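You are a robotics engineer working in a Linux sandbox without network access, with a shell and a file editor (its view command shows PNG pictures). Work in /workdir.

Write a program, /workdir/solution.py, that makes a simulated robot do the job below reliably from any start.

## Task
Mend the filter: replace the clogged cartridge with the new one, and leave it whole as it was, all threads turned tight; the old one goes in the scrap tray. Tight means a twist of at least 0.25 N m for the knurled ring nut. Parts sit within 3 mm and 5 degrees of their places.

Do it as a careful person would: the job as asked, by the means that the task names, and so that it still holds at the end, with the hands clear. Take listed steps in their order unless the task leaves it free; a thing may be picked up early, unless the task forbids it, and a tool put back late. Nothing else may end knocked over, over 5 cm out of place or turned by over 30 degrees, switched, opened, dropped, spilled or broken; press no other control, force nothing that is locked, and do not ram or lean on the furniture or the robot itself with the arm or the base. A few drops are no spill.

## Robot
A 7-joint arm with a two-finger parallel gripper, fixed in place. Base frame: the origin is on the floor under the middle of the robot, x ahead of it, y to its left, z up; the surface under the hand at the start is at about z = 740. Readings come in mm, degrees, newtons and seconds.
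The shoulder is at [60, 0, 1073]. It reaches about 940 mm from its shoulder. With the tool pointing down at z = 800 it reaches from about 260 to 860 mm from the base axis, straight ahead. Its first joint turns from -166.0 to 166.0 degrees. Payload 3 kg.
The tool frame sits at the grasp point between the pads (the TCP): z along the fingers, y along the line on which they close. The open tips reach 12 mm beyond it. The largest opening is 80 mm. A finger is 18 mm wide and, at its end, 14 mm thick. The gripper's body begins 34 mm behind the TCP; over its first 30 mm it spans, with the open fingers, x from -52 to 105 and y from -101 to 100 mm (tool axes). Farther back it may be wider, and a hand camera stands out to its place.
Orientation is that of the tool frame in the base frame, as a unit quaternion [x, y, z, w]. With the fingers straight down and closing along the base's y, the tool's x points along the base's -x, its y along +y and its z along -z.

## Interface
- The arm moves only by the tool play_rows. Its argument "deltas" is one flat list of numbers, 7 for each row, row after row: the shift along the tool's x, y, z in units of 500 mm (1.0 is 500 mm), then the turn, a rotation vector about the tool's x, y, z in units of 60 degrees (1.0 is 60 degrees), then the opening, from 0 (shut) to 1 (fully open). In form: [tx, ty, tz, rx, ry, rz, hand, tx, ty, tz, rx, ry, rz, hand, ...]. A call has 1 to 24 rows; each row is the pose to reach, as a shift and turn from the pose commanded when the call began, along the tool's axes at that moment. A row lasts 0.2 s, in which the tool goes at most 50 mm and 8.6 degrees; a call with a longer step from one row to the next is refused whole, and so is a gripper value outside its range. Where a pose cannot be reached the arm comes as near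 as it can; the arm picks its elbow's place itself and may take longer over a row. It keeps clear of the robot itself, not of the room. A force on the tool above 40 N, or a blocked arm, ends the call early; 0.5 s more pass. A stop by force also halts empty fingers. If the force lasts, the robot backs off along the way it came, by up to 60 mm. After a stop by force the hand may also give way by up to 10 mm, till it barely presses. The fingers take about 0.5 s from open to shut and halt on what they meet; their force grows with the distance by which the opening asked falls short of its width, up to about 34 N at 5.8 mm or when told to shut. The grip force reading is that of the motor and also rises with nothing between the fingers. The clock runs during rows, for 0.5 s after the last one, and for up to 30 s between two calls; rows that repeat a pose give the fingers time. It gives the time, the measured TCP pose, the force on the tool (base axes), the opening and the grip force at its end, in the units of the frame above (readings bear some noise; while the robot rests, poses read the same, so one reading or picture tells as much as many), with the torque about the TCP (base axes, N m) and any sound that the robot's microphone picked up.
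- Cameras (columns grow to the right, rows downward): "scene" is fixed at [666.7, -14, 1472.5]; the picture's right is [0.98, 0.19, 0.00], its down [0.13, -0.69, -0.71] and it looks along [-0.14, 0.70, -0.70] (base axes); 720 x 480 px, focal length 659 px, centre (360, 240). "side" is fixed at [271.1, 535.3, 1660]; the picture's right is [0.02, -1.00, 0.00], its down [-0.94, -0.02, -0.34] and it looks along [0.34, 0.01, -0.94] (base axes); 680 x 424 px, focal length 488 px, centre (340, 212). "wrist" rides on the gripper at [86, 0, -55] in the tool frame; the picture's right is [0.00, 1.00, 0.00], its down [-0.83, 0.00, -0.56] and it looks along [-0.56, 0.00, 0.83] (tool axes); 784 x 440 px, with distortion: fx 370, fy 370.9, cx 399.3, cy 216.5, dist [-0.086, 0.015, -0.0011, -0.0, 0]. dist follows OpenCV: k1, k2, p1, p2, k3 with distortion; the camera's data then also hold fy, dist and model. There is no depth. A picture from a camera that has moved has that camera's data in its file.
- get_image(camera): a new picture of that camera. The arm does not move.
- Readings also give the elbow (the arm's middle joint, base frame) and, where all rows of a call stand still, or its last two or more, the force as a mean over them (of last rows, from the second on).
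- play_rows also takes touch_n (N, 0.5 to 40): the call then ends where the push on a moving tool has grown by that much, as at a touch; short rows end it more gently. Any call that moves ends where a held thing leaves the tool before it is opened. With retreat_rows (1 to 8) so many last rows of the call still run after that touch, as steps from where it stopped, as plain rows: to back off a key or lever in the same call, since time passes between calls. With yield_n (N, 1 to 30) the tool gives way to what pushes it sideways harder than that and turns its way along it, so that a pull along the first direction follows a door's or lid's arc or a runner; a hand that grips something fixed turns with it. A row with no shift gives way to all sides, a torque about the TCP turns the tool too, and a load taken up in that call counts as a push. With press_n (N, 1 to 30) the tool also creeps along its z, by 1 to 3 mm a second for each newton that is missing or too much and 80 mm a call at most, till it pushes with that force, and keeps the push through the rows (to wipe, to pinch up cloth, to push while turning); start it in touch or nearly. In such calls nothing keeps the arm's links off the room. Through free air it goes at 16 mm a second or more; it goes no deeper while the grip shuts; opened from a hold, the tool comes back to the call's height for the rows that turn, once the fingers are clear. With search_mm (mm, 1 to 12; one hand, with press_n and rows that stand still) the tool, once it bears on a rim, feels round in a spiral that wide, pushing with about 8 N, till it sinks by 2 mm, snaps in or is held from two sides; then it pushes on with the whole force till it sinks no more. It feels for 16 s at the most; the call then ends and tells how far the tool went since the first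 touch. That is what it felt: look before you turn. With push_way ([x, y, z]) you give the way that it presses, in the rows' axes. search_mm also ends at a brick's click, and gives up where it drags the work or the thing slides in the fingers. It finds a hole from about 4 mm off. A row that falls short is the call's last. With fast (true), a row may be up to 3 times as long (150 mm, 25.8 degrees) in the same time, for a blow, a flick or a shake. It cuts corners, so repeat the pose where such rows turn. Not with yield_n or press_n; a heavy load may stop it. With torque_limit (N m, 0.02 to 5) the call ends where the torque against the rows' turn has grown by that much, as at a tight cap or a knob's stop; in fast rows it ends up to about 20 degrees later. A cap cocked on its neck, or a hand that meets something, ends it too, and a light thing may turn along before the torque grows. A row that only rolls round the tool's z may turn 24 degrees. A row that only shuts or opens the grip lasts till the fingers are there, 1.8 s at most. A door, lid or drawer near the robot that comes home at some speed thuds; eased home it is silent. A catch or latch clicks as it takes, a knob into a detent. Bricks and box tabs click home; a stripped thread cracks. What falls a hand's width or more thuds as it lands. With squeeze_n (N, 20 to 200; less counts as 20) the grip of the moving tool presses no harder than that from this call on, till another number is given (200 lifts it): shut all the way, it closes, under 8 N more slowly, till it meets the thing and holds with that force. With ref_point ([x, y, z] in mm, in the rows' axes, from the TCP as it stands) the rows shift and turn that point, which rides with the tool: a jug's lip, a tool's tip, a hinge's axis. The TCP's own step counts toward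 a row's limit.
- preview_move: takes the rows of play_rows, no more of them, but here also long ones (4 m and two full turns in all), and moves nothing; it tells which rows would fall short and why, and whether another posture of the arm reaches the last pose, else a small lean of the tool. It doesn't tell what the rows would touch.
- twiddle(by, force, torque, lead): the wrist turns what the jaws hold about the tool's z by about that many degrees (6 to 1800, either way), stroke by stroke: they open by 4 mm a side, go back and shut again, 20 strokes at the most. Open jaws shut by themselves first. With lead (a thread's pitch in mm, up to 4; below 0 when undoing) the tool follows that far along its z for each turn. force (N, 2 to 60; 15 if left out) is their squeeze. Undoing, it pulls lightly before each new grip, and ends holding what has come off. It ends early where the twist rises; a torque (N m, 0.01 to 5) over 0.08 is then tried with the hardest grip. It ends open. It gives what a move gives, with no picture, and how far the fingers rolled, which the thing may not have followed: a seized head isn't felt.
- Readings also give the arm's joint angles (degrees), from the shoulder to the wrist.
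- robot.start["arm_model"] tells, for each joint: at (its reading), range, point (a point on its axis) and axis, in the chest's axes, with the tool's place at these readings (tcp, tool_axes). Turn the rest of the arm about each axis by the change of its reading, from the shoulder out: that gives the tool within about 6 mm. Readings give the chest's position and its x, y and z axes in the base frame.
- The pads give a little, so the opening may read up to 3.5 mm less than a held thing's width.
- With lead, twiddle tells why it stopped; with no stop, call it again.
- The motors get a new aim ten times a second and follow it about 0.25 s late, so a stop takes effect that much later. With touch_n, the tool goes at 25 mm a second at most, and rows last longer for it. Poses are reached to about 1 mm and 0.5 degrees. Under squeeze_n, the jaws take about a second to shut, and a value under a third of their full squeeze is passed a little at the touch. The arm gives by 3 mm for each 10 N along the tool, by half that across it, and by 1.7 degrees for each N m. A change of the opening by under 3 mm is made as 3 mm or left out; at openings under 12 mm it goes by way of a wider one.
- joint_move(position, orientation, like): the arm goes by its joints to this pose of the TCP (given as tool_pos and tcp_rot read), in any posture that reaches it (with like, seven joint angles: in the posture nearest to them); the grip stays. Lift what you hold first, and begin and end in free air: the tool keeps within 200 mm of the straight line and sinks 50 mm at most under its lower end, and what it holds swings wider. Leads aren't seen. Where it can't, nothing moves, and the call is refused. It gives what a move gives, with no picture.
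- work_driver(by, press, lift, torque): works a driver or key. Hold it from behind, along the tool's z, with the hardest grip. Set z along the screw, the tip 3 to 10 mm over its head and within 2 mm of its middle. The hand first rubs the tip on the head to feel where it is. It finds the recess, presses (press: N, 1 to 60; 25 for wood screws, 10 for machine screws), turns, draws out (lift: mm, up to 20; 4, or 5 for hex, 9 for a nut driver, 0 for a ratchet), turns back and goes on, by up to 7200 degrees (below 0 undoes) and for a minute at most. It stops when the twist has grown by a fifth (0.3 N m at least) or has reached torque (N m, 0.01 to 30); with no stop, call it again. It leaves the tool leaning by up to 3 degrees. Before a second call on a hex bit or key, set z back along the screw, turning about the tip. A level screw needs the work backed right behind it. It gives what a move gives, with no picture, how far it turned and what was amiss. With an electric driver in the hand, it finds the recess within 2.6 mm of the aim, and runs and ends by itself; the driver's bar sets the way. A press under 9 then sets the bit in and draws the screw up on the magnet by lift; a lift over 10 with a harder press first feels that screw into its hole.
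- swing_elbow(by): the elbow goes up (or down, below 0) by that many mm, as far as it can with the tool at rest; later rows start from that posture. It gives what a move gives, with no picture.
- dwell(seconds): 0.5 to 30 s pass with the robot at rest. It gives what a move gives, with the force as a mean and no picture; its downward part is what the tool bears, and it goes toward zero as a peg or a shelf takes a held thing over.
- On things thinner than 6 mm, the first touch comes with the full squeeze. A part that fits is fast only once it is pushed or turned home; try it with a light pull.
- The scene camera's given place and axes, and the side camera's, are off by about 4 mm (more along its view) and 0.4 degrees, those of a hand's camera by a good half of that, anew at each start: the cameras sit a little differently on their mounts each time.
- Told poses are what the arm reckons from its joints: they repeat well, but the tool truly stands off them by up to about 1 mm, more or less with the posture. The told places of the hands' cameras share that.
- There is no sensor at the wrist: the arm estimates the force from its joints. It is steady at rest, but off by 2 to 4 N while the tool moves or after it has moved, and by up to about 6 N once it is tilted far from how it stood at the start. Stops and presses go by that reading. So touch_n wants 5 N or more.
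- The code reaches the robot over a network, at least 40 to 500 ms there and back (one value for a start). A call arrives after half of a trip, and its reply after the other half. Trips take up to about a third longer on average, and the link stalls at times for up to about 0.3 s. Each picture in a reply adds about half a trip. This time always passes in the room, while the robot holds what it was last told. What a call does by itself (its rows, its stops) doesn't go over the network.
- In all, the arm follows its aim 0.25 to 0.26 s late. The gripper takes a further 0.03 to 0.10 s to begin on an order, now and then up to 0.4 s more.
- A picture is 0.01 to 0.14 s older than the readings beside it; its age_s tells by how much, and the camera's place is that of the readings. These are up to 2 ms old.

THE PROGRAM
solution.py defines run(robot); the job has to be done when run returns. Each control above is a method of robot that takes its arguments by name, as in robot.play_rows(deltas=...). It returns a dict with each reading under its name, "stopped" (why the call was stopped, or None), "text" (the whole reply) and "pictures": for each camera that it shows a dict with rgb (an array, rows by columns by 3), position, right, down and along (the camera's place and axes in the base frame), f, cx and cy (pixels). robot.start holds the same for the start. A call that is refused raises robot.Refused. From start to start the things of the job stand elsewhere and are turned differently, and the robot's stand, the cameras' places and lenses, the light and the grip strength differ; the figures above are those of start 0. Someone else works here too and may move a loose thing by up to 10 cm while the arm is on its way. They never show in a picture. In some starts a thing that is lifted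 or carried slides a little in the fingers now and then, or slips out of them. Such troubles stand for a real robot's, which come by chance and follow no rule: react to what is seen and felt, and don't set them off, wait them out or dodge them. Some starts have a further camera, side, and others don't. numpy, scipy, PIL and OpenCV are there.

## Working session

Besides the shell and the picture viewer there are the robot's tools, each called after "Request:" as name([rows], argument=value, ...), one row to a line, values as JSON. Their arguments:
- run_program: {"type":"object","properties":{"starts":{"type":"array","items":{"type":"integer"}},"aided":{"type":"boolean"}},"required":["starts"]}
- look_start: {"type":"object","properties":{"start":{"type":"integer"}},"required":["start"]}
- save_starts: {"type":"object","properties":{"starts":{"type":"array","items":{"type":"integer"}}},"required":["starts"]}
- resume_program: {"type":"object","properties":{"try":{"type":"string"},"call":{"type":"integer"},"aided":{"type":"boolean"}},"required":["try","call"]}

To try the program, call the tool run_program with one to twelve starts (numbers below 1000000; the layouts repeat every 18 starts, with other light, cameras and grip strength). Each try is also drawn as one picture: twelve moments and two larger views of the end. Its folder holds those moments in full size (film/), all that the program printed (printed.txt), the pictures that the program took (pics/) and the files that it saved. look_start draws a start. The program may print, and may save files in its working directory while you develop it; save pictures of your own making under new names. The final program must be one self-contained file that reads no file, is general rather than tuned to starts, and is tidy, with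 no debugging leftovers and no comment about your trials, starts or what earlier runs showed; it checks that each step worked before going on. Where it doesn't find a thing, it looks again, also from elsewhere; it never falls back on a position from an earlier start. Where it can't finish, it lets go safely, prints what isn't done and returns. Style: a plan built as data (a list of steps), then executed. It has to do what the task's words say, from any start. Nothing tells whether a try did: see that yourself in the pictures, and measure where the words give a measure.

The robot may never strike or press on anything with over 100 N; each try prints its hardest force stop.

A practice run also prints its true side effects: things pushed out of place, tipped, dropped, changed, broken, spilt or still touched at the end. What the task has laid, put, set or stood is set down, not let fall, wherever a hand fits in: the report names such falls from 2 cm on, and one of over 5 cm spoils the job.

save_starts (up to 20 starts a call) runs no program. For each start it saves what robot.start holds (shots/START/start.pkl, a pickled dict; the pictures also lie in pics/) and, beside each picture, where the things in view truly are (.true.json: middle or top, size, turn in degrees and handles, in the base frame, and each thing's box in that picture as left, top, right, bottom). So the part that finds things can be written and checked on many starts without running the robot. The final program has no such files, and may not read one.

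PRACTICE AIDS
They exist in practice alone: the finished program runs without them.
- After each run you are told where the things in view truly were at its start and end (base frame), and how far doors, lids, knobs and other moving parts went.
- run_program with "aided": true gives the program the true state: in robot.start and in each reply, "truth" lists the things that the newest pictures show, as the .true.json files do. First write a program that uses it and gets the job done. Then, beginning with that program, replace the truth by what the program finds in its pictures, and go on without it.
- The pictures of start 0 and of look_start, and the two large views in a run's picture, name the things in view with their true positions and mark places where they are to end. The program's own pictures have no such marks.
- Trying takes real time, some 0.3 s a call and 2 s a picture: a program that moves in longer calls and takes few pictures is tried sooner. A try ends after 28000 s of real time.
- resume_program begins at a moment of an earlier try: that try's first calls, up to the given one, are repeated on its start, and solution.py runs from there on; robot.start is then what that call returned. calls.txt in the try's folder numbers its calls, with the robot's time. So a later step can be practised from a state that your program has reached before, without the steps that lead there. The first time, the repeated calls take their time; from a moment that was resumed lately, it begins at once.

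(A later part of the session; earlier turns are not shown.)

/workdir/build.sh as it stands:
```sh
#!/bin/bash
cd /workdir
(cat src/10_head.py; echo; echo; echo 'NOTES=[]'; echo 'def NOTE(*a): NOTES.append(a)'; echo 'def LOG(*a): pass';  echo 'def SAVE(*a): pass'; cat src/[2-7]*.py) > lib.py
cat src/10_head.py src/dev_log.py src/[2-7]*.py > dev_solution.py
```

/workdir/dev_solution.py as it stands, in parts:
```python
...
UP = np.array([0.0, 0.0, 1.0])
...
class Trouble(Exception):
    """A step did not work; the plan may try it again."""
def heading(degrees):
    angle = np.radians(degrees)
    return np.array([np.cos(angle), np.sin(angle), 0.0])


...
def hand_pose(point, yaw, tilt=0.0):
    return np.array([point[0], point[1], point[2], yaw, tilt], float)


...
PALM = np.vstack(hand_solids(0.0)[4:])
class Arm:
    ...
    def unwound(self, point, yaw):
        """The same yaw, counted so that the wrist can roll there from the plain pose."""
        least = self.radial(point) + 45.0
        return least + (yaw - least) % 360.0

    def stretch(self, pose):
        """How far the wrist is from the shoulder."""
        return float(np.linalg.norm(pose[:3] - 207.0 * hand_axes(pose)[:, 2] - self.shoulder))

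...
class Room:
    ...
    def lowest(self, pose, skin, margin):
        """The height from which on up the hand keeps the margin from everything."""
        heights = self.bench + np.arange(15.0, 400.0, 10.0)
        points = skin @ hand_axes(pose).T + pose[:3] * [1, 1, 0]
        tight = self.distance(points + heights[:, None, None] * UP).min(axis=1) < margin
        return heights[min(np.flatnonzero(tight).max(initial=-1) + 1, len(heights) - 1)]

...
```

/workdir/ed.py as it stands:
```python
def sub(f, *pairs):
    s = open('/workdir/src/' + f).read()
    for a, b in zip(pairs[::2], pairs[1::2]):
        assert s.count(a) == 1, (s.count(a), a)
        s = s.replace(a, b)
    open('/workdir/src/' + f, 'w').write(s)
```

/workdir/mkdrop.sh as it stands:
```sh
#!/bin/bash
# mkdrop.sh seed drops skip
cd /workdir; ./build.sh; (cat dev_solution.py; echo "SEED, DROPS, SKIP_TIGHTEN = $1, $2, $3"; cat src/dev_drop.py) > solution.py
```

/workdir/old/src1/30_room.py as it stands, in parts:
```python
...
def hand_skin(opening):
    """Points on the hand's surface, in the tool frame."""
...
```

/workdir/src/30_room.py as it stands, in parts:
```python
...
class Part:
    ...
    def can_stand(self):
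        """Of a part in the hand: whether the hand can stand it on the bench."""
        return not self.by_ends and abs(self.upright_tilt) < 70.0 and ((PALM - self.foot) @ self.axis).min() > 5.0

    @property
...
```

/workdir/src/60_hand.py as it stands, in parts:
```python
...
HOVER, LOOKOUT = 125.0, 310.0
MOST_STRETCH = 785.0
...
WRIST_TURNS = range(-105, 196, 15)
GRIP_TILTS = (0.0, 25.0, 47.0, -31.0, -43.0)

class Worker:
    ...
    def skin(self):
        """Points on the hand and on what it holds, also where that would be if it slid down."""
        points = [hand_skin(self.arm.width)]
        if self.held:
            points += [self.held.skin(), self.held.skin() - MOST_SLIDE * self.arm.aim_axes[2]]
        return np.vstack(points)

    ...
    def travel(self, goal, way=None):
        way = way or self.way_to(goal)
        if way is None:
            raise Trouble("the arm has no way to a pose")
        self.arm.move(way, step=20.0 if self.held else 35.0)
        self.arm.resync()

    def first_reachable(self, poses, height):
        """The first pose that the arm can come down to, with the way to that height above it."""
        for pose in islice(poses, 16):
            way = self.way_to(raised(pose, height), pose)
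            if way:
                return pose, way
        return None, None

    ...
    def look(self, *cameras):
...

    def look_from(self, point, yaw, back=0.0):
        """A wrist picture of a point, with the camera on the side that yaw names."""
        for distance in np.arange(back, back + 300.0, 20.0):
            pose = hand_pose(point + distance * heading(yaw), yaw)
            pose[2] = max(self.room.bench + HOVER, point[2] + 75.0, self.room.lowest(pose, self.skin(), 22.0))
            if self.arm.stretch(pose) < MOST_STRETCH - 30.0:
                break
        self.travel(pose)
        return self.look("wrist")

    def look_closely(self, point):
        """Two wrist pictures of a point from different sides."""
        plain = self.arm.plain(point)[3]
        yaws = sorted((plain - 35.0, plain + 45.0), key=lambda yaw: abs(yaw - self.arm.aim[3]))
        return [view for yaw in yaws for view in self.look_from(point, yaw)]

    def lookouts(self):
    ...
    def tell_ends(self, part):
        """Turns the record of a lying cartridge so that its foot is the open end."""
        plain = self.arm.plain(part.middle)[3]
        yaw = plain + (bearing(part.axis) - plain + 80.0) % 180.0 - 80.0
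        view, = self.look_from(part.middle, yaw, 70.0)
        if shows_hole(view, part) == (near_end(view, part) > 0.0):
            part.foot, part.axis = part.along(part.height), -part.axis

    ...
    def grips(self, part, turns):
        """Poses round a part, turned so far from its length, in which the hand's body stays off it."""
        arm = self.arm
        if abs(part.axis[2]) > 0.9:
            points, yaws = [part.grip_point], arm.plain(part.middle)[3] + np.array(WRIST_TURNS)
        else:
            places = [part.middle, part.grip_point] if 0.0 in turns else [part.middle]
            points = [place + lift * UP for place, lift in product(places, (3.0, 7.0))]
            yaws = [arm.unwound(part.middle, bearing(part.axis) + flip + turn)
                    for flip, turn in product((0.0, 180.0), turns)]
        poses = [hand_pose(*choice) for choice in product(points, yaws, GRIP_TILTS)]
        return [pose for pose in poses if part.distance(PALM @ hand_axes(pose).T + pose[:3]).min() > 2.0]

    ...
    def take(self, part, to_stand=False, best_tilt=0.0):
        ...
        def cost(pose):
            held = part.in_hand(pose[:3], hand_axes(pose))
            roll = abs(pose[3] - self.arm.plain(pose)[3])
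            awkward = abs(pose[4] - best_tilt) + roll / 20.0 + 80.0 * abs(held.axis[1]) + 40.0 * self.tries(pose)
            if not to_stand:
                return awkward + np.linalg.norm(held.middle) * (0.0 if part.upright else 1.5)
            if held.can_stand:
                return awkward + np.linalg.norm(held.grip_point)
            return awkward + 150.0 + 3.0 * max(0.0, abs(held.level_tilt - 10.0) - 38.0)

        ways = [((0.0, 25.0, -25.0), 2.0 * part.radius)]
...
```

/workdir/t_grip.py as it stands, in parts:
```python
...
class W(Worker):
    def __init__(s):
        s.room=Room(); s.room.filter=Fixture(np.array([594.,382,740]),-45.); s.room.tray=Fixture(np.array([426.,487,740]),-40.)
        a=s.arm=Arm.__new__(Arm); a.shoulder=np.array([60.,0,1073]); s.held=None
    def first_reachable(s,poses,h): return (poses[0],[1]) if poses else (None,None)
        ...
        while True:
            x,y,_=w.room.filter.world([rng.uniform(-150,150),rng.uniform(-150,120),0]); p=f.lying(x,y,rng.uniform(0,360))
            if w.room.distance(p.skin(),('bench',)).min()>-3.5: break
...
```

```bash
cd /workdir; python3 - <<'E'
from ed import sub
sub('60_hand.py',
'GRIP_TILTS = (0.0, 25.0, 47.0, -31.0, -43.0)','GRIP_TILTS = (0.0, 25.0, 47.0, -15.0, -31.0, -43.0)',
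'''            places = [part.middle, part.grip_point] if 0.0 in turns else [part.middle]
            points = [place + lift * UP for place, lift in product(places, (3.0, 7.0))]
''','''            shifts = (0.0, 16.0) if part.kind == "dome" else (0.0, 13.0, -13.0) if 0.0 in turns else (0.0,)
            points = [part.middle + shift * part.axis + lift * UP for shift, lift in product(shifts, (3.0, 7.0))]
''',
'''    def look_from(self, point, yaw, back=0.0):
        """A wrist picture of a point, with the camera on the side that yaw names."""
        for distance in np.arange(back, back + 300.0, 20.0):
            pose = hand_pose(point + distance * heading(yaw), yaw)
            pose[2] = max(self.room.bench + HOVER, point[2] + 75.0, self.room.lowest(pose, self.skin(), 22.0))
            if self.arm.stretch(pose) < MOST_STRETCH - 30.0:
                break
        self.travel(pose)
        return self.look("wrist")

    def look_closely(self, point):
        """Two wrist pictures of a point from different sides."""
        plain = self.arm.plain(point)[3]
        yaws = sorted((plain - 35.0, plain + 45.0), key=lambda yaw: abs(yaw - self.arm.aim[3]))
        return [view for yaw in yaws for view in self.look_from(point, yaw)]
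''','''    def viewpoint(self, point, yaw, back):
        """A pose in reach that shows a point to the hand's camera from the side that yaw names."""
        for distance in np.arange(back, back + 300.0, 20.0):
            pose = hand_pose(point + distance * heading(yaw), yaw)
            pose[2] = max(self.room.bench + HOVER, point[2] + 75.0, self.room.lowest(pose, self.skin(), 22.0))
            if self.arm.stretch(pose) < MOST_STRETCH - 30.0:
                break
        return pose

    def look_from(self, point, yaws, back=0.0):
        """A wrist picture of a point, from the first of these sides that the arm can get to."""
        pose, way = self.first_reachable((self.viewpoint(point, yaw, back) for yaw in yaws), 0.0)
        if pose is None:
            raise Trouble("the arm has no way to a place to look from")
        self.travel(pose, way)
        return self.look("wrist")[0]

    def look_closely(self, point):
        """Two wrist pictures of a point from different sides."""
        sides = self.arm.plain(point)[3] + np.array([(-35.0, -100.0), (45.0, 130.0)])
        return [self.look_from(point, yaws) for yaws in sorted(sides, key=lambda yaws: abs(yaws[0] - self.arm.aim[3]))]
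''',
'''        view, = self.look_from(part.middle, yaw, 70.0)
''','''        view = self.look_from(part.middle, (yaw, self.arm.unwound(part.middle, yaw + 180.0)), 70.0)
''')
E
./build.sh; grep -n "look_from" src/*.py; sed -i 's/s.held=None$/s.held=None; s.tried_grips=[]/' t_grip.py; sed -i "s/s.room.tray=Fixture(np.array(\[426.,487,740\]),-40.)/&; s.room.leaflet=Fixture(s.room.filter.world([0,170,0]),-45.)/; s/rng.uniform(-150,120)/rng.uniform(-150,160)/" t_grip.py; time python3 t_grip.py
```

```text
src/60_hand.py:105:    def look_from(self, point, yaws, back=0.0):
src/60_hand.py:116:        return [self.look_from(point, yaws) for yaws in sorted(sides, key=lambda yaws: abs(yaws[0] - self.arm.aim[3]))]
src/60_hand.py:198:        view = self.look_from(part.middle, (yaw, self.arm.unwound(part.middle, yaw + 180.0)), 70.0)
[ 52. -38.  21.] 164
old {(1.5, 30.0, False): 129, (1.5, 55.0, False): 4, (-4.0, 55.0, False): 1, (-4.0, 30.0, False): 12, (1.5, 30.0, True): 3, 'none': 1} 0.11774547576904297
[ 20. -40.  21.] 209
new {(1.5, 30.0, False): 88, (1.5, 55.0, False): 11, (1.5, 30.0, True): 40, (-4.0, 55.0, False): 2, (-4.0, 30.0, True): 4, 'none': 1, (-4.0, 30.0, False): 4} 0.12971054395039877
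[128. 113.  26.] 34
[121. 127.  26.] -1
[  2. 146.  26.] 5
[-95. 125.  26.] 8
[ 81. 125.  26.] 154
[-113.  -34.   26.] -81
[-46. 125.  26.] 15
[-145.  -32.   30.] 158
[-119.  -69.   26.] 80
[-122.  -44.   26.] 112
dome {'none': 10, (1.5, 42.0, True): 81, (1.5, 42.0, False): 52, (-4.0, 42.0, True): 4, (-4.0, 42.0, False): 3} 0.06581521034240723
real	0m47.483s
user	0m46.402s
sys	0m0.075s
```

```bash
cd /workdir; python3 - <<'E'
from ed import sub
sub('30_room.py','''        return not self.by_ends and abs(self.upright_tilt) < 70.0 and ((PALM - self.foot) @ self.axis).min() > 5.0
''','''        hand_height = ((hand_skin(2.0 * self.radius) - self.foot) @ self.axis).min()
        return not self.by_ends and abs(self.upright_tilt) < 70.0 and hand_height > 5.0
''')
sub('60_hand.py','''            if not to_stand:
                return awkward + np.linalg.norm(held.middle) * (0.0 if part.upright else 1.5)
            if held.can_stand:
                return awkward + np.linalg.norm(held.grip_point)
            return awkward + 150.0 + 3.0 * max(0.0, abs(held.level_tilt - 10.0) - 38.0)
''','''            if to_stand and held.can_stand:
                return awkward + np.linalg.norm(held.grip_point)
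            if to_stand:
                awkward += 150.0 + 3.0 * max(0.0, abs(held.level_tilt - 10.0) - 38.0)
            return awkward + np.linalg.norm(held.middle) * (0.0 if part.upright else 1.5)
''')
E
./build.sh; time python3 t_grip.py | grep -v '^\['; ./mkdrop.sh 5 1 True; cat src/dev_drop.py
```

```text
old {(1.5, 30.0, False): 129, (1.5, 55.0, False): 4, (-4.0, 55.0, False): 1, (-4.0, 30.0, False): 12, (1.5, 30.0, True): 3, 'none': 1} 0.14168514092763265
new {(1.5, 30.0, False): 88, (1.5, 55.0, False): 11, (1.5, 30.0, True): 40, (-4.0, 55.0, False): 2, (-4.0, 30.0, True): 4, 'none': 1, (-4.0, 30.0, False): 4} 0.16245265324910482
dome {'none': 10, (1.5, 42.0, True): 81, (1.5, 42.0, False): 52, (-4.0, 42.0, True): 4, (-4.0, 42.0, False): 3} 0.07597021102905273


# ---- practice only: lets parts fall on purpose
_rng = np.random.default_rng(int(sum(map(ord, os.getcwd()))) + SEED)
_state = {'job': None, 'left': 0}
_play = Arm.play
def _slipping_play(self, rows, **options):
    job = _state['job']
    if job and job.held and _state['left'] > 0 and not options and all(o == 0.0 for _, o in rows) and len(rows) >= 3 and _rng.random() < min(0.9, len(rows) / 14.0):
        _state['left'] -= 1
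        k = int(_rng.integers(1, min(len(rows), 22)))
        w = min(80.0, self.width + 14.0)
        _play(self, rows[:k] + [(p, w) for p, _ in (rows + rows[-1:] * 2)[k:k + 2]])
        _play(self, [(self.aim, w)] * 3)
        _play(self, [(self.aim, 0.0)] * 3)
        NOTE('DROP', job.held.kind, 'row', k, 'of', len(rows), rows[k][0].round())
        self.reading = dict(self.reading, stopped='injected slip')
        self.trust_reading()
        return False
    return _play(self, rows, **options)
Arm.play = _slipping_play
ATTEMPTS = 7
def run(robot):
    global _rng
    _rng = np.random.default_rng(int(robot.start['pictures']['wrist']['rgb'].sum()) + SEED)
    job = _state['job'] = Job(robot)
    for number, step in enumerate(PLAN):
        if step.action is Job.tighten_nut and SKIP_TIGHTEN:
            continue
        _state['left'] = DROPS if 5 <= number <= 8 else 0
        fault = attempt(job, step)
        if fault:
            print('Not done', step.task, fault)
            if step.vital:
                return
_print = print
def print(*a, **k):
    if not k and ('injected' in str(a[0]) or 'left the tool' in str(a[0])): return
    _print(*a, **k)
real	0m57.846s
user	0m55.860s
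sys	0m0.181s
```

Request:
run_program(starts=[402,411,413,415,421,422,423,424,425,426,427,428], aided=true)

```text
start 402: the program ran to its end; ended at 1336 s after 904 calls; force stops 0; side effects: none; picture: runs/032_start402/film.png
truly, at the start (base frame, mm): new cartridge middle [564.0, -715.0, 767.0], turned 64.0 degrees; filter dome middle [523.0, -594.0, 827.0], turned -135.0 degrees; knurled ring nut middle [523.0, -594.0, 793.0], turned -135.0 degrees; clogged cartridge middle [523.0, -594.0, 817.0], turned -135.0 degrees; oilf scrap top [571.0, -369.0, 744.0], turned -94.0 degrees; scrap tray middle [571.0, -369.0, 754.0], turned -94.0 degrees
truly, at the end (base frame, mm): new cartridge middle [523.0, -595.0, 817.0], turned 58.0 degrees; filter dome middle [422.0, -431.0, 777.0], turned 137.0 degrees; knurled ring nut middle [431.0, -508.0, 749.0], turned 32.0 degrees; clogged cartridge middle [571.0, -370.0, 771.0], turned -115.0 degrees; oilf scrap top [571.0, -369.0, 744.0], turned -94.0 degrees; scrap tray middle [571.0, -369.0, 754.0], turned -94.0 degrees
Trouble while trying to put the dome and its nut back: the dome is nowhere to be seen
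Trouble while trying to put the dome and its nut back: the dome is nowhere to be seen
Trouble while trying to put the dome and its nut back: the dome is nowhere to be seen
Trouble while trying to put the dome and its nut back: the dome is nowhere to be seen
Trouble while trying to put the dome and its nut back: the dome is nowhere to be seen
Trouble while trying to put the dome and its nut back: the dome is nowhere to be seen
Not done put the dome and its nut back the dome is nowhere to be seen

start 411: the program ran to its end; ended at 906 s after 514 calls; force stops 0; side effects: none; picture: runs/032_start411/film.png
truly, at the start (base frame, mm): new cartridge middle [688.0, 402.0, 767.0], turned -92.0 degrees; filter dome middle [594.0, 523.0, 827.0], turned -45.0 degrees; knurled ring nut middle [594.0, 523.0, 793.0], turned -45.0 degrees; clogged cartridge middle [594.0, 523.0, 817.0], turned -45.0 degrees; oilf scrap top [491.0, 680.0, 744.0], turned -54.0 degrees
truly, at the end (base frame, mm): new cartridge middle [595.0, 523.0, 817.0], turned -90.0 degrees; filter dome middle [594.0, 523.0, 827.0], turned -34.0 degrees; knurled ring nut middle [594.0, 523.0, 804.0], turned 177.0 degrees; clogged cartridge middle [497.0, 684.0, 759.0], turned 12.0 degrees; oilf scrap top [491.0, 681.0, 744.0], turned -54.0 degrees; scrap tray middle [491.0, 681.0, 754.0], turned -54.0 degrees

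start 413: the program ran to its end; ended at 950 s after 585 calls; force stops 0; side effects: none; picture: runs/032_start413/film.png
truly, at the start (base frame, mm): new cartridge middle [742.0, 271.0, 767.0], turned -105.0 degrees; filter dome middle [629.0, 346.0, 827.0], turned -45.0 degrees; knurled ring nut middle [629.0, 346.0, 793.0], turned -45.0 degrees; clogged cartridge middle [629.0, 346.0, 817.0], turned -45.0 degrees; oilf scrap top [410.0, 462.0, 744.0], turned -55.0 degrees; scrap tray middle [410.0, 462.0, 754.0], turned -55.0 degrees
truly, at the end (base frame, mm): new cartridge middle [630.0, 347.0, 817.0], turned -133.0 degrees; filter dome middle [630.0, 347.0, 827.0], turned -40.0 degrees; knurled ring nut middle [629.0, 346.0, 804.0], turned -171.0 degrees; clogged cartridge middle [414.0, 467.0, 759.0], turned -22.0 degrees; oilf scrap top [410.0, 462.0, 744.0], turned -55.0 degrees; scrap tray middle [410.0, 462.0, 754.0], turned -55.0 degrees

start 415: the program ran to its end; ended at 1060 s after 649 calls; force stops 0; side effects: none; picture: runs/032_start415/film.png
truly, at the start (base frame, mm): new cartridge middle [539.0, -56.0, 767.0], turned 127.0 degrees; filter dome middle [640.0, -50.0, 827.0], turned -90.0 degrees; knurled ring nut middle [640.0, -50.0, 793.0], turned -90.0 degrees; clogged cartridge middle [640.0, -50.0, 817.0], turned -90.0 degrees; oilf scrap top [671.0, 145.0, 744.0], turned -66.0 degrees; scrap tray middle [671.0, 145.0, 754.0], turned -66.0 degrees
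truly, at the end (base frame, mm): new cartridge middle [510.0, -49.0, 767.0], turned 127.0 degrees; filter dome middle [1046.0, -382.0, 763.0], turned 21.0 degrees; knurled ring nut middle [582.0, -128.0, 753.0], turned 152.0 degrees; clogged cartridge middle [640.0, -51.0, 817.0], turned -79.0 degrees; oilf scrap top [671.0, 145.0, 744.0], turned -66.0 degrees; scrap tray middle [671.0, 145.0, 754.0], turned -66.0 degrees
Trouble while trying to set the dome and its nut aside: the dome is nowhere to be seen
Trouble while trying to set the dome and its nut aside: the dome is nowhere to be seen
Trouble while trying to set the dome and its nut aside: the dome is nowhere to be seen
Trouble while trying to set the dome and its nut aside: the dome is nowhere to be seen
Trouble while trying to set the dome and its nut aside: the dome is nowhere to be seen
Trouble while trying to set the dome and its nut aside: the dome is nowhere to be seen
Not done set the dome and its nut aside the dome is nowhere to be seen

start 421: the program ran to its end; ended at 885 s after 540 calls; force stops 0; side effects: none; picture: runs/032_start421/film.png
truly, at the start (base frame, mm): new cartridge middle [543.0, -407.0, 767.0], turned -72.0 degrees; filter dome middle [640.0, -150.0, 827.0], turned -90.0 degrees; knurled ring nut middle [640.0, -150.0, 793.0], turned -90.0 degrees; clogged cartridge middle [640.0, -150.0, 817.0], turned -90.0 degrees; oilf scrap top [638.0, 96.0, 744.0], turned -71.0 degrees; scrap tray middle [638.0, 96.0, 754.0], turned -71.0 degrees
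truly, at the end (base frame, mm): new cartridge middle [641.0, -149.0, 817.0], turned -140.0 degrees; filter dome middle [640.0, -150.0, 827.0], turned 26.0 degrees; knurled ring nut middle [640.0, -150.0, 804.0], turned -154.0 degrees; clogged cartridge middle [636.0, 98.0, 759.0], turned 82.0 degrees; oilf scrap top [638.0, 97.0, 744.0], turned -70.0 degrees; scrap tray middle [638.0, 97.0, 754.0], turned -70.0 degrees; leaflet middle [855.0, -245.0, 873.0], turned -108.0 degrees

start 422: the program ran to its end; ended at 1099 s after 565 calls; force stops 0; side effects: none; picture: runs/032_start422/film.png
truly, at the start (base frame, mm): new cartridge middle [693.0, -441.0, 767.0], turned 73.0 degrees; filter dome middle [640.0, -200.0, 827.0], turned -90.0 degrees; knurled ring nut middle [640.0, -200.0, 793.0], turned -90.0 degrees; clogged cartridge middle [640.0, -200.0, 817.0], turned -90.0 degrees; oilf scrap top [567.0, 39.0, 744.0], turned -55.0 degrees; scrap tray middle [567.0, 39.0, 754.0], turned -55.0 degrees
truly, at the end (base frame, mm): new cartridge middle [640.0, -199.0, 817.0], turned -143.0 degrees; filter dome middle [640.0, -200.0, 827.0], turned -94.0 degrees; knurled ring nut middle [640.0, -200.0, 804.0], turned 122.0 degrees; clogged cartridge middle [569.0, 37.0, 771.0], turned -67.0 degrees; oilf scrap top [567.0, 39.0, 744.0], turned -55.0 degrees; scrap tray middle [567.0, 39.0, 754.0], turned -55.0 degrees

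start 423: the program ran to its end; ended at 1172 s after 814 calls; force stops 0; side effects: none; picture: runs/032_start423/film.png
truly, at the start (base frame, mm): new cartridge middle [607.0, 378.0, 767.0], turned -37.0 degrees; filter dome middle [594.0, 523.0, 827.0], turned -45.0 degrees; knurled ring nut middle [594.0, 523.0, 793.0], turned -45.0 degrees; clogged cartridge middle [594.0, 523.0, 817.0], turned -45.0 degrees; oilf scrap top [344.0, 663.0, 744.0], turned -14.0 degrees
truly, at the end (base frame, mm): new cartridge middle [607.0, 378.0, 767.0], turned -37.0 degrees; filter dome middle [332.0, 414.0, 763.0], turned 162.0 degrees; knurled ring nut middle [520.0, 490.0, 749.0], turned 91.0 degrees; clogged cartridge middle [594.0, 524.0, 817.0], turned -44.0 degrees; oilf scrap top [344.0, 663.0, 744.0], turned -14.0 degrees; scrap tray middle [344.0, 663.0, 754.0], turned -14.0 degrees; leaflet middle [671.0, 749.0, 873.0], turned -49.0 degrees
Trouble while trying to set the dome and its nut aside: the dome is nowhere to be seen
Trouble while trying to set the dome and its nut aside: the dome is nowhere to be seen
Trouble while trying to set the dome and its nut aside: the dome is nowhere to be seen
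Trouble while trying to set the dome and its nut aside: the dome is nowhere to be seen
Trouble while trying to set the dome and its nut aside: the dome is nowhere to be seen
Trouble while trying to set the dome and its nut aside: the dome is nowhere to be seen
Not done set the dome and its nut aside the dome is nowhere to be seen

start 424: the program ran to its end; ended at 1040 s after 725 calls; force stops 0; side effects: none; picture: runs/032_start424/film.png
truly, at the start (base frame, mm): new cartridge middle [679.0, 233.0, 767.0], turned 116.0 degrees; filter dome middle [590.0, 250.0, 827.0], turned -90.0 degrees; knurled ring nut middle [590.0, 250.0, 793.0], turned -90.0 degrees; clogged cartridge middle [590.0, 250.0, 817.0], turned -90.0 degrees; oilf scrap top [592.0, 420.0, 744.0], turned -101.0 degrees; scrap tray middle [592.0, 420.0, 754.0], turned -101.0 degrees
truly, at the end (base frame, mm): new cartridge middle [679.0, 233.0, 767.0], turned 116.0 degrees; filter dome middle [489.0, 235.0, 773.0], turned -66.0 degrees; knurled ring nut middle [500.0, 241.0, 749.0], turned 109.0 degrees; clogged cartridge middle [590.0, 251.0, 817.0], turned -90.0 degrees; oilf scrap top [592.0, 420.0, 744.0], turned -101.0 degrees; scrap tray middle [592.0, 420.0, 754.0], turned -101.0 degrees
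Trouble while trying to set the dome and its nut aside: the dome is nowhere to be seen
Trouble while trying to set the dome and its nut aside: the dome is nowhere to be seen
Trouble while trying to set the dome and its nut aside: the dome is nowhere to be seen
Trouble while trying to set the dome and its nut aside: the dome is nowhere to be seen
Trouble while trying to set the dome and its nut aside: the dome is nowhere to be seen
Trouble while trying to set the dome and its nut aside: the dome is nowhere to be seen
Not done set the dome and its nut aside the dome is nowhere to be seen

start 425: the program ran to its end; ended at 1131 s after 593 calls; force stops 0; side effects: none; picture: runs/032_start425/film.png
truly, at the start (base frame, mm): new cartridge middle [602.0, 274.0, 767.0], turned 145.0 degrees; filter dome middle [665.0, 382.0, 827.0], turned -45.0 degrees; knurled ring nut middle [665.0, 382.0, 793.0], turned -45.0 degrees; clogged cartridge middle [665.0, 382.0, 817.0], turned -45.0 degrees; oilf scrap top [515.0, 508.0, 744.0], turned -4.0 degrees
truly, at the end (base frame, mm): new cartridge middle [665.0, 382.0, 817.0], turned 147.0 degrees; filter dome middle [577.0, 299.0, 767.0], turned -45.0 degrees; knurled ring nut middle [580.0, 299.0, 770.0], turned 121.0 degrees; clogged cartridge middle [517.0, 509.0, 771.0], turned -15.0 degrees; oilf scrap top [515.0, 508.0, 744.0], turned -4.0 degrees; scrap tray middle [515.0, 508.0, 754.0], turned -4.0 degrees
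Trouble while trying to fit the new cartridge: the new cartridge is no longer where it was
Trouble while trying to put the dome and its nut back: the fingers did not get hold of the dome
Trouble while trying to put the dome and its nut back: the fingers did not get hold of the dome
Trouble while trying to put the dome and its nut back: the fingers did not get hold of the dome
Trouble while trying to put the dome and its nut back: the fingers did not get hold of the dome
Trouble while trying to put the dome and its nut back: the fingers did not get hold of the dome
Trouble while trying to put the dome and its nut back: the fingers did not get hold of the dome
Not done put the dome and its nut back the fingers did not get hold of the dome

start 426: the program ran to its end; ended at 1552 s after 930 calls; force stops 0; side effects: none; picture: runs/032_start426/film.png
truly, at the start (base frame, mm): new cartridge middle [683.0, 608.0, 767.0], turned -142.0 degrees; filter dome middle [559.0, 488.0, 827.0], turned -45.0 degrees; knurled ring nut middle [559.0, 488.0, 793.0], turned -45.0 degrees; clogged cartridge middle [559.0, 488.0, 817.0], turned -45.0 degrees; oilf scrap top [454.0, 628.0, 744.0], turned -40.0 degrees
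truly, at the end (base frame, mm): new cartridge middle [559.0, 488.0, 817.0], turned 177.0 degrees; filter dome middle [485.0, 406.0, 773.0], turned -57.0 degrees; knurled ring nut middle [495.0, 414.0, 749.0], turned 92.0 degrees; clogged cartridge middle [456.0, 633.0, 771.0], turned -47.0 degrees; oilf scrap top [454.0, 628.0, 744.0], turned -40.0 degrees; scrap tray middle [454.0, 628.0, 754.0], turned -40.0 degrees
Trouble while trying to put the dome and its nut back: the dome is nowhere to be seen
Trouble while trying to put the dome and its nut back: the dome is nowhere to be seen
Trouble while trying to put the dome and its nut back: the dome is nowhere to be seen
Trouble while trying to put the dome and its nut back: the dome is nowhere to be seen
Trouble while trying to put the dome and its nut back: the dome is nowhere to be seen
Trouble while trying to put the dome and its nut back: the dome is nowhere to be seen
Not done put the dome and its nut back the dome is nowhere to be seen

start 427: the program ran to its end; ended at 750 s after 448 calls; force stops 0; side effects: none; picture: runs/032_start427/film.png
truly, at the start (base frame, mm): new cartridge middle [603.0, 164.0, 767.0], turned -18.0 degrees; filter dome middle [594.0, 382.0, 827.0], turned -45.0 degrees; knurled ring nut middle [594.0, 382.0, 793.0], turned -45.0 degrees; clogged cartridge middle [594.0, 382.0, 817.0], turned -45.0 degrees; oilf scrap top [476.0, 562.0, 744.0], turned -9.0 degrees
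truly, at the end (base frame, mm): new cartridge middle [595.0, 382.0, 817.0], turned -21.0 degrees; filter dome middle [594.0, 382.0, 827.0], turned -43.0 degrees; knurled ring nut middle [594.0, 382.0, 804.0], turned 161.0 degrees; clogged cartridge middle [477.0, 566.0, 771.0], turned -47.0 degrees; oilf scrap top [476.0, 562.0, 744.0], turned -9.0 degrees; scrap tray middle [476.0, 562.0, 754.0], turned -9.0 degrees

start 428: the program ran to its end; ended at 860 s after 523 calls; force stops 0; side effects: none; picture: runs/032_start428/film.png
truly, at the start (base frame, mm): new cartridge middle [818.0, 270.0, 767.0], turned 118.0 degrees; filter dome middle [665.0, 382.0, 827.0], turned -45.0 degrees; knurled ring nut middle [665.0, 382.0, 793.0], turned -45.0 degrees; clogged cartridge middle [665.0, 382.0, 817.0], turned -45.0 degrees; oilf scrap top [412.0, 497.0, 744.0], turned -10.0 degrees; scrap tray middle [412.0, 497.0, 754.0], turned -10.0 degrees
truly, at the end (base frame, mm): new cartridge middle [665.0, 382.0, 817.0], turned 98.0 degrees; filter dome middle [665.0, 382.0, 827.0], turned -46.0 degrees; knurled ring nut middle [665.0, 382.0, 804.0], turned 164.0 degrees; clogged cartridge middle [410.0, 501.0, 771.0], turned -24.0 degrees; oilf scrap top [412.0, 497.0, 744.0], turned -10.0 degrees; scrap tray middle [412.0, 497.0, 754.0], turned -10.0 degrees; leaflet middle [856.0, 520.0, 873.0], turned -29.0 degrees
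```

```bash
cd /workdir; cat slides.py; for r in runs/*; do if ! grep -q "injected" $r/solution.py 2>/dev/null; then n=$((n+1)); grep -H -iE "left the tool|slipped" $r/printed.txt 2>/dev/null | cut -c1-200; fi; done; echo total $n; echo; for r in runs/*; do if grep -q "injected" $r/solution.py 2>/dev/null; then m=$((m+1)); awk -v r=$r '/^# step/{s=$0} /^# trouble/ && /left the tool|slipped/{print r, s, $0}' $r/log.txt | cut -c1-200; fi; done; echo $m
```

```text
import sys,re,glob,numpy as np,ast
# reports how held things sit relative to the tool, and moves of loose things
for f in sorted(sum([glob.glob(a+'/log.txt') for a in sys.argv[1:]],[])):
    out=[];prev={};last=None
    for l in open(f):
        if l.startswith('#'):
            if l.startswith('# put'): out.append(l[2:].strip()[:18])
            continue
        m=re.match(r'(\S+) \w+ (\[.*?\]) d (\[.*?\]).* w (\S+) g (\S+)',l)
        p=np.array(ast.literal_eval(m[2]))[:3]+ast.literal_eval(m[3]); w=float(m[4]); g=float(m[5])
        th={k:(np.array(ast.literal_eval(v)),int(t)) for k,v,t in re.findall(r' ([NODRT])(\[[^\]]*\])/-?\d+/(\d+)',l)}
        held=None
        if g>10 and 20<w<50:
            c=[k for k in th if k in ('D' if w>36 else 'NO')]
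            if c:
                held=min(c,key=lambda k:np.linalg.norm(th[k][0]-p)); rel=th[held][0]-p
                cur=(held,np.hypot(*rel[:2]),rel[2],th[held][1])
                if last and last[0]==held and (abs(cur[2]-last[2])>1.6 or abs(cur[3]-last[3])>1 or abs(cur[1]-last[1])>1.6): out.append('t%s SLIDE %s xy%.0f z%.0f->%.0f tilt%d'%(m[1],held,cur[1],last[2],cur[2],cur[3]))
                last=cur
        else: last=None
        for k in th:
            if k in prev and g<5 and np.linalg.norm(th[k][0]-prev[k])>6: out.append('t%s MOVED %s %s->%s'%(m[1],k,prev[k],th[k][0]))
            prev[k]=th[k][0]
    print(f.split('/')[1],'; '.join(o for o in out if not re.match(r'put \w+ dz -?0\.',o)))
runs/011_start2/printed.txt:travel stopped stopped in row 7: the held thing left the tool; the commanded pose is now the measured one
runs/016_start10/printed.txt:Trouble while trying to put the dome and its nut back: stopped in row 7: the held thing left the tool; the commanded pose is now the measured one
runs/017_start39/printed.txt:Trouble while trying to put the clogged cartridge in the scrap tray: stopped in row 6: the held thing left the tool; the commanded pose is now the measured one
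runs/019_start108/printed.txt:Trouble while trying to fit the new cartridge: stopped in row 2: the held thing left the tool; the commanded pose is now the measured one
runs/019_start111/printed.txt:Trouble while trying to put the dome and its nut back: stopped in row 3: the held thing left the tool; the commanded pose is now the measured one
runs/021_start1002/printed.txt:Trouble while trying to fit the new cartridge: stopped in row 6: the held thing left the tool; the commanded pose is now the measured one
runs/025_start1001/printed.txt:Trouble while trying to fit the new cartridge: stopped in row 8: the held thing left the tool; the commanded pose is now the measured one
runs/025_start1009/printed.txt:Trouble while trying to make room for the hand beside the filter: the new cartridge slipped out of the fingers
runs/027_start308/printed.txt:Trouble while trying to fit the new cartridge: stopped in row 14: the held thing left the tool; the commanded pose is now the measured one
total 102

runs/018_start15 # step put the clogged cartridge in the scrap tray # trouble stopped in row 5: the held thing left the tool; the commanded pose is now the measured one
runs/026_start207 # step put the clogged cartridge in the scrap tray # trouble stopped in row 14: the held thing left the tool; the commanded pose is now the measured one
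runs/026_start211 # step fit the new cartridge # trouble stopped in row 2: the held thing left the tool; the commanded pose is now the measured one
runs/030_start411 # step set the dome and its nut aside # trouble stopped in row 6: the held thing left the tool; the commanded pose is now the measured one
runs/031_start402 # step put the clogged cartridge in the scrap tray # trouble stopped in row 4: the held thing left the tool; the commanded pose is now the measured one
runs/031_start402 # step fit the new cartridge # trouble stopped in row 20: the held thing left the tool; the commanded pose is now the measured one
runs/031_start412 # step put the dome and its nut back # trouble stopped in row 7: the held thing left the tool; the commanded pose is now the measured one
runs/031_start417 # step fit the new cartridge # trouble stopped in row 5: the held thing left the tool; the commanded pose is now the measured one
runs/031_start417 # step fit the new cartridge # trouble stopped in row 14: the held thing left the tool; the commanded pose is now the measured one
runs/032_start411 # step put the dome and its nut back # trouble stopped in row 3: the held thing left the tool; the commanded pose is now the measured one
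runs/032_start422 # step fit the new cartridge # trouble stopped in row 1: the held thing left the tool; the commanded pose is now the measured one
54
```

```bash
cd /workdir; for s in 424 426 425; do n=$(grep -n "DROP dome" runs/032_start$s/log.txt | tail -1 | cut -d: -f1); sed -n "$n,+32p" runs/032_start$s/log.txt | sed -E 's/ d \[.*\]  N/ N/' | cut -c1-210; echo; done
```

```text
# DROP dome row 2 of 15 [550. 250. 935. 207.  -0.]
# trouble injected slip
458.4 play [460.0, 249.9, 1050.1, 212.0, 0.0] N[679, 233, 767]/116/0 O[590, 251, 817]/-90/0 D[489, 235, 773]/-66/121 R[500, 241, 749]/109/180 T[592, 420, 754]/-101/0 
# step set the dome and its nut aside
459.8 play [460.1, 249.6, 1050.4, 212.0, 0.0] N[679, 233, 767]/116/0 O[590, 251, 817]/-90/0 D[489, 235, 773]/-66/121 R[500, 241, 749]/109/180 T[592, 420, 754]/-101/0 
463.2 play [530.3, 249.1, 865.1, 172.9, 0.0] N[679, 233, 767]/116/0 O[590, 251, 817]/-90/0 D[489, 235, 773]/-66/121 R[500, 241, 749]/109/180 T[592, 420, 754]/-101/0 
# picture 17 look wrist
467.2 play [530.3, 249.1, 885.1, 252.9, 0.0] N[679, 233, 767]/116/0 O[590, 251, 817]/-90/0 D[489, 235, 773]/-66/121 R[500, 241, 749]/109/180 T[592, 420, 754]/-101/0 
# picture 18 look wrist
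# finder dome 2 | -0.25 [596.  255.1 827.1] 0 | 0.47 [500.9 240.6 777.1] 0 | 0.54 [485.9 229.6 765.6] -147
# finder leaning 0.74 [484.  229.6 772.7] [-0.57 -0.35  0.74]
471.1 play [485.9, 229.6, 865.1, 253.3, 0.0] N[679, 233, 767]/116/0 O[590, 251, 817]/-90/0 D[489, 235, 773]/-66/121 R[500, 241, 749]/109/180 T[592, 420, 754]/-101/0 
# picture 19 look wrist
474.9 play [485.9, 229.6, 865.1, 173.3, 0.0] N[679, 233, 767]/116/0 O[590, 251, 817]/-90/0 D[489, 235, 773]/-66/121 R[500, 241, 749]/109/180 T[592, 420, 754]/-101/0 
# picture 20 look wrist
# finder dome 2 | -0.18 [586.3 256.9 827.1] 0 | 0.36 [497.4 238.4 777.1] 0 | 0.51 [494.2 237.  765.6] 28
# finder leaning 0.55 [494.6 238.5 763. ] [ 0.78  0.41 -0.47]
478.2 play [494.2, 237.0, 865.1, 173.6, 0.0] N[679, 233, 767]/116/0 O[590, 251, 817]/-90/0 D[489, 235, 773]/-66/121 R[500, 241, 749]/109/180 T[592, 420, 754]/-101/0 
# picture 21 look wrist
482.1 play [494.2, 237.0, 865.1, 253.6, 0.0] N[679, 233, 767]/116/0 O[590, 251, 817]/-90/0 D[489, 235, 773]/-66/121 R[500, 241, 749]/109/180 T[592, 420, 754]/-101/0 
# picture 22 look wrist
# finder dome 2 | -0.20 [596.8 254.  827.1] 0 | 0.37 [500.  239.8 777.1] 0 | 0.52 [493.3 234.1 765.6] 25
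# finder leaning 0.56 [494.1 237.9 762.6] [ 0.75  0.47 -0.47]
487.4 play [470.0, 249.9, 1050.1, 211.4, 0.0] N[679, 233, 767]/116/0 O[590, 251, 817]/-90/0 D[489, 235, 773]/-66/121 R[500, 241, 749]/109/180 T[592, 420, 754]/-101/0 
# picture 23 look wrist
# picture 24 look scene
# picture 25 look side
# finder dome 3 | -0.18 [585.  256.  827.1] 0 | 0.51 [496.5 237.2 777.1] 0 | 0.56 [483.9 239.4 765.6] 171
492.8 play [483.9, 239.4, 865.1, 174.5, 0.0] N[679, 233, 767]/116/0 O[590, 251, 817]/-90/0 D[489, 235, 773]/-66/121 R[500, 241, 749]/109/180 T[592, 420, 754]/-101/0 
# picture 26 look wrist
496.7 play [483.9, 239.4, 865.1, 254.5, 0.0] N[679, 233, 767]/116/0 O[590, 251, 817]/-90/0 D[489, 235, 773]/-66/121 R[500, 241, 749]/109/180 T[592, 420, 754]/-101/0 
# picture 27 look wrist
# finder dome 2 | -0.19 [587.3 257.4 827.1] 0 | 0.38 [499.3 239.8 777.1] 0 | 0.52 [493.4 236.1 765.6] 29

# DROP dome row 13 of 15 [559. 488. 936. 225.  -0.]
# trouble injected slip
869.1 play [465.0, 397.6, 1050.6, 224.5, 0.0] N[559, 488, 817]/177/0 O[456, 633, 771]/-47/0 D[485, 406, 773]/-57/120 R[495, 414, 749]/92/180 T[454, 628, 754]/-40/0 
# step put the dome and its nut back
870.8 play [465.1, 397.5, 1050.9, 224.5, 0.0] N[559, 488, 817]/177/0 O[456, 633, 771]/-47/0 D[485, 406, 773]/-57/120 R[495, 414, 749]/92/180 T[454, 628, 754]/-40/0 
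874.5 play [558.6, 487.2, 885.6, 189.3, 0.0] N[559, 488, 817]/177/0 O[456, 633, 771]/-47/0 D[485, 406, 773]/-57/120 R[495, 414, 749]/92/180 T[454, 628, 754]/-40/0 
# picture 65 look wrist
879.0 play [558.6, 487.2, 885.6, 269.3, 0.0] N[559, 488, 817]/177/0 O[456, 633, 771]/-47/0 D[485, 406, 773]/-57/120 R[495, 414, 749]/92/180 T[454, 628, 754]/-40/0 
# picture 66 look wrist
# finder dome 2 | -0.14 [553.3 493.9 827.6] 0 | 0.33 [495.5 415.8 777.6] 0 | 0.26 [501.8 422.6 766.1] 29
# finder leaning 0.38 [494.  421.4 771.2] [-0.14  0.33  0.93]
883.5 play [495.5, 415.8, 865.6, 268.7, 0.0] N[559, 488, 817]/177/0 O[456, 633, 771]/-47/0 D[485, 406, 773]/-57/120 R[495, 414, 749]/92/180 T[454, 628, 754]/-40/0 
# picture 67 look wrist
888.2 play [495.5, 415.8, 865.6, 188.7, 0.0] N[559, 488, 817]/177/0 O[456, 633, 771]/-47/0 D[485, 406, 773]/-57/120 R[495, 414, 749]/92/180 T[454, 628, 754]/-40/0 
# picture 68 look wrist
# finder dome 2 | -0.14 [566.4 487.8 827.6] 0 | 0.41 [493.6 413.2 777.6] 0 | 0.44 [482.2 401.3 766.1] -167
# finder leaning 0.76 [479.9 399.8 774.7] [-0.49 -0.49  0.72]
892.2 play [482.2, 401.3, 865.6, 188.6, 0.0] N[559, 488, 817]/177/0 O[456, 633, 771]/-47/0 D[485, 406, 773]/-57/120 R[495, 414, 749]/92/180 T[454, 628, 754]/-40/0 
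# picture 69 look wrist
896.8 play [482.2, 401.3, 865.6, 268.6, 0.0] N[559, 488, 817]/177/0 O[456, 633, 771]/-47/0 D[485, 406, 773]/-57/120 R[495, 414, 749]/92/180 T[454, 628, 754]/-40/0 
# picture 70 look wrist
# finder dome 2 | -0.11 [564.5 493.1 827.6] 0 | 0.37 [493.7 413.4 777.6] 0 | 0.47 [487.8 412.2 766.1] 48
# finder leaning 0.51 [485.6 413.3 762.7] [-0.27  0.87  0.41]
902.7 play [472.2, 404.5, 1050.6, 224.5, 0.0] N[559, 488, 817]/177/0 O[456, 633, 771]/-47/0 D[485, 406, 773]/-57/120 R[495, 414, 749]/92/180 T[454, 628, 754]/-40/0 
# picture 71 look wrist
# picture 72 look scene
# picture 73 look side
# finder dome 3 | -0.09 [553.3 493.9 827.6] 0 | 0.55 [493.8 413.2 777.6] 0 | 0.54 [482.4 403.6 766.1] -179
909.5 play [493.8, 413.2, 865.6, 188.6, 0.0] N[559, 488, 817]/177/0 O[456, 633, 771]/-47/0 D[485, 406, 773]/-57/120 R[495, 414, 749]/92/180 T[454, 628, 754]/-40/0 
# picture 74 look wrist
914.2 play [493.8, 413.2, 865.6, 268.6, 0.0] N[559, 488, 817]/177/0 O[456, 633, 771]/-47/0 D[485, 406, 773]/-57/120 R[495, 414, 749]/92/180 T[454, 628, 754]/-40/0 
# picture 75 look wrist
# finder dome 2 | -0.13 [563.8 493.9 827.6] 0 | 0.40 [494.3 413.2 777.6] 0 | 0.48 [486.8 408.7 766.1] 56

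# DROP dome row 13 of 17 [626. 378. 935. 219.   0.]
# trouble injected slip
891.8 play [571.8, 291.2, 1050.4, 209.6, 0.0] N[665, 382, 817]/147/0 O[517, 509, 771]/-15/0 D[578, 296, 767]/-47/102 R[582, 296, 770]/119/119 T[515, 508, 754]/-4/0 
# step put the dome and its nut back
893.4 play [572.0, 291.1, 1051.0, 209.6, 0.0] N[665, 382, 817]/147/0 O[517, 509, 771]/-15/0 D[578, 296, 767]/-47/102 R[582, 296, 770]/119/119 T[515, 508, 754]/-4/0 
897.0 play [644.4, 380.5, 885.4, 178.1, 0.0] N[665, 382, 817]/147/0 O[517, 509, 771]/-15/0 D[578, 296, 767]/-47/102 R[582, 296, 770]/119/119 T[515, 508, 754]/-4/0 
# picture 65 look wrist
901.9 play [644.4, 380.5, 885.4, 258.1, 0.0] N[665, 382, 817]/147/0 O[517, 509, 771]/-15/0 D[578, 296, 767]/-47/102 R[582, 296, 770]/119/119 T[515, 508, 754]/-4/0 
# picture 66 look wrist
# finder dome 2 | -0.15 [658.8 388.7 827.4] 0 | 0.24 [591.1 287.2 777.4] 0 | 0.38 [593.1 296.4 765.9] -23
# finder leaning 0.47 [599.9 297.1 764.4] [ 0.99 -0.1   0.  ]
906.4 play [593.1, 296.4, 865.4, 254.1, 0.0] N[665, 382, 817]/147/0 O[517, 509, 771]/-15/0 D[578, 296, 767]/-47/102 R[582, 296, 770]/119/119 T[515, 508, 754]/-4/0 
# picture 67 look wrist
911.2 play [593.1, 296.4, 865.4, 174.1, 0.0] N[665, 382, 817]/147/0 O[517, 509, 771]/-15/0 D[578, 296, 767]/-47/102 R[582, 296, 770]/119/119 T[515, 508, 754]/-4/0 
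# picture 68 look wrist
# finder dome 2 | -0.13 [670.1 388.  827.4] 0 | 0.23 [592.5 299.1 777.4] 0 | 0.74 [594.5 299.2 765.9] 5
# finder leaning 0.76 [599.  300.3 767. ] [0.99 0.1  0.  ]
# picture 69 look scene
# picture 70 look side
# trayfit 0.99 0.99
# tray 0.99 [516.  510.  740.4]
# leaflet 1.08 [752.4 574.2 740.4]
# take dome [594.5 299.2 768.9 185.    0. ] 1.5 42.0
918.1 play [594.5, 299.2, 838.9, 185.0, 0.0] N[665, 382, 817]/147/0 O[517, 509, 771]/-15/0 D[578, 296, 767]/-47/102 R[582, 296, 770]/119/119 T[515, 508, 754]/-4/0 
# picture 71 look wrist
# still 0.39
# finder dome 1 | -0.03 [669.8 388.2 827.4] 0 | 0.23 [577.8 297.4 777.4] 0 | 0.40 [596.5 299.7 765.9] 7
921.1 play [594.4, 299.2, 839.1, 185.0, 0.0] N[665, 382, 817]/147/0 O[517, 509, 771]/-15/0 D[578, 296, 767]/-47/102 R[582, 296, 770]/119/119 T[515, 508, 754]/-4/0 
922.4 play [594.5, 299.2, 813.9, 185.0, 0.0] N[665, 382, 817]/147/0 O[517, 509, 771]/-15/0 D[578, 296, 767]/-47/102 R[582, 296, 770]/119/119 T[515, 508, 754]/-4/0 
925.1 play [594.5, 299.2, 768.9, 185.0, 0.0] d [-0.4, 0.3, 0.3] F [1.5, -0.7, -2.0] T [0.15, 0.29, -0.04] w 65.7 g 0.1 q [45, 40, -15, 110, 19, 31, 11] {'touch_n': 8.0} N[665, 382, 817]/147/0 O[517, 509, 771]/-
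927.2 play [594.5, 299.2, 768.9, 185.0, 0.0] N[665, 382, 817]/147/0 O[517, 509, 771]/-15/0 D[578, 297, 767]/-41/103 R[582, 298, 770]/120/119 T[515, 508, 754]/-4/0 
# trouble the fingers did not get hold of the dome
931.1 play [594.5, 299.2, 768.9, 185.0, 0.0] N[665, 382, 817]/147/0 O[517, 509, 771]/-15/0 D[578, 298, 767]/-41/103 R[581, 298, 770]/120/119 T[515, 508, 754]/-4/0 
```

```bash
cd /workdir; ./build.sh && cp dev_solution.py solution.py; grep -c injected solution.py; grep -n '"truth"\|truth' solution.py | cut -c1-120
```

```text
0
109:    T = {t['name']: t for t in r.get('truth') or []}
118:    pickle.dump({'pic': reply['pictures'][cam], 'read': {k: v for k, v in arm.reading.items() if k != 'pictures'}, '
```

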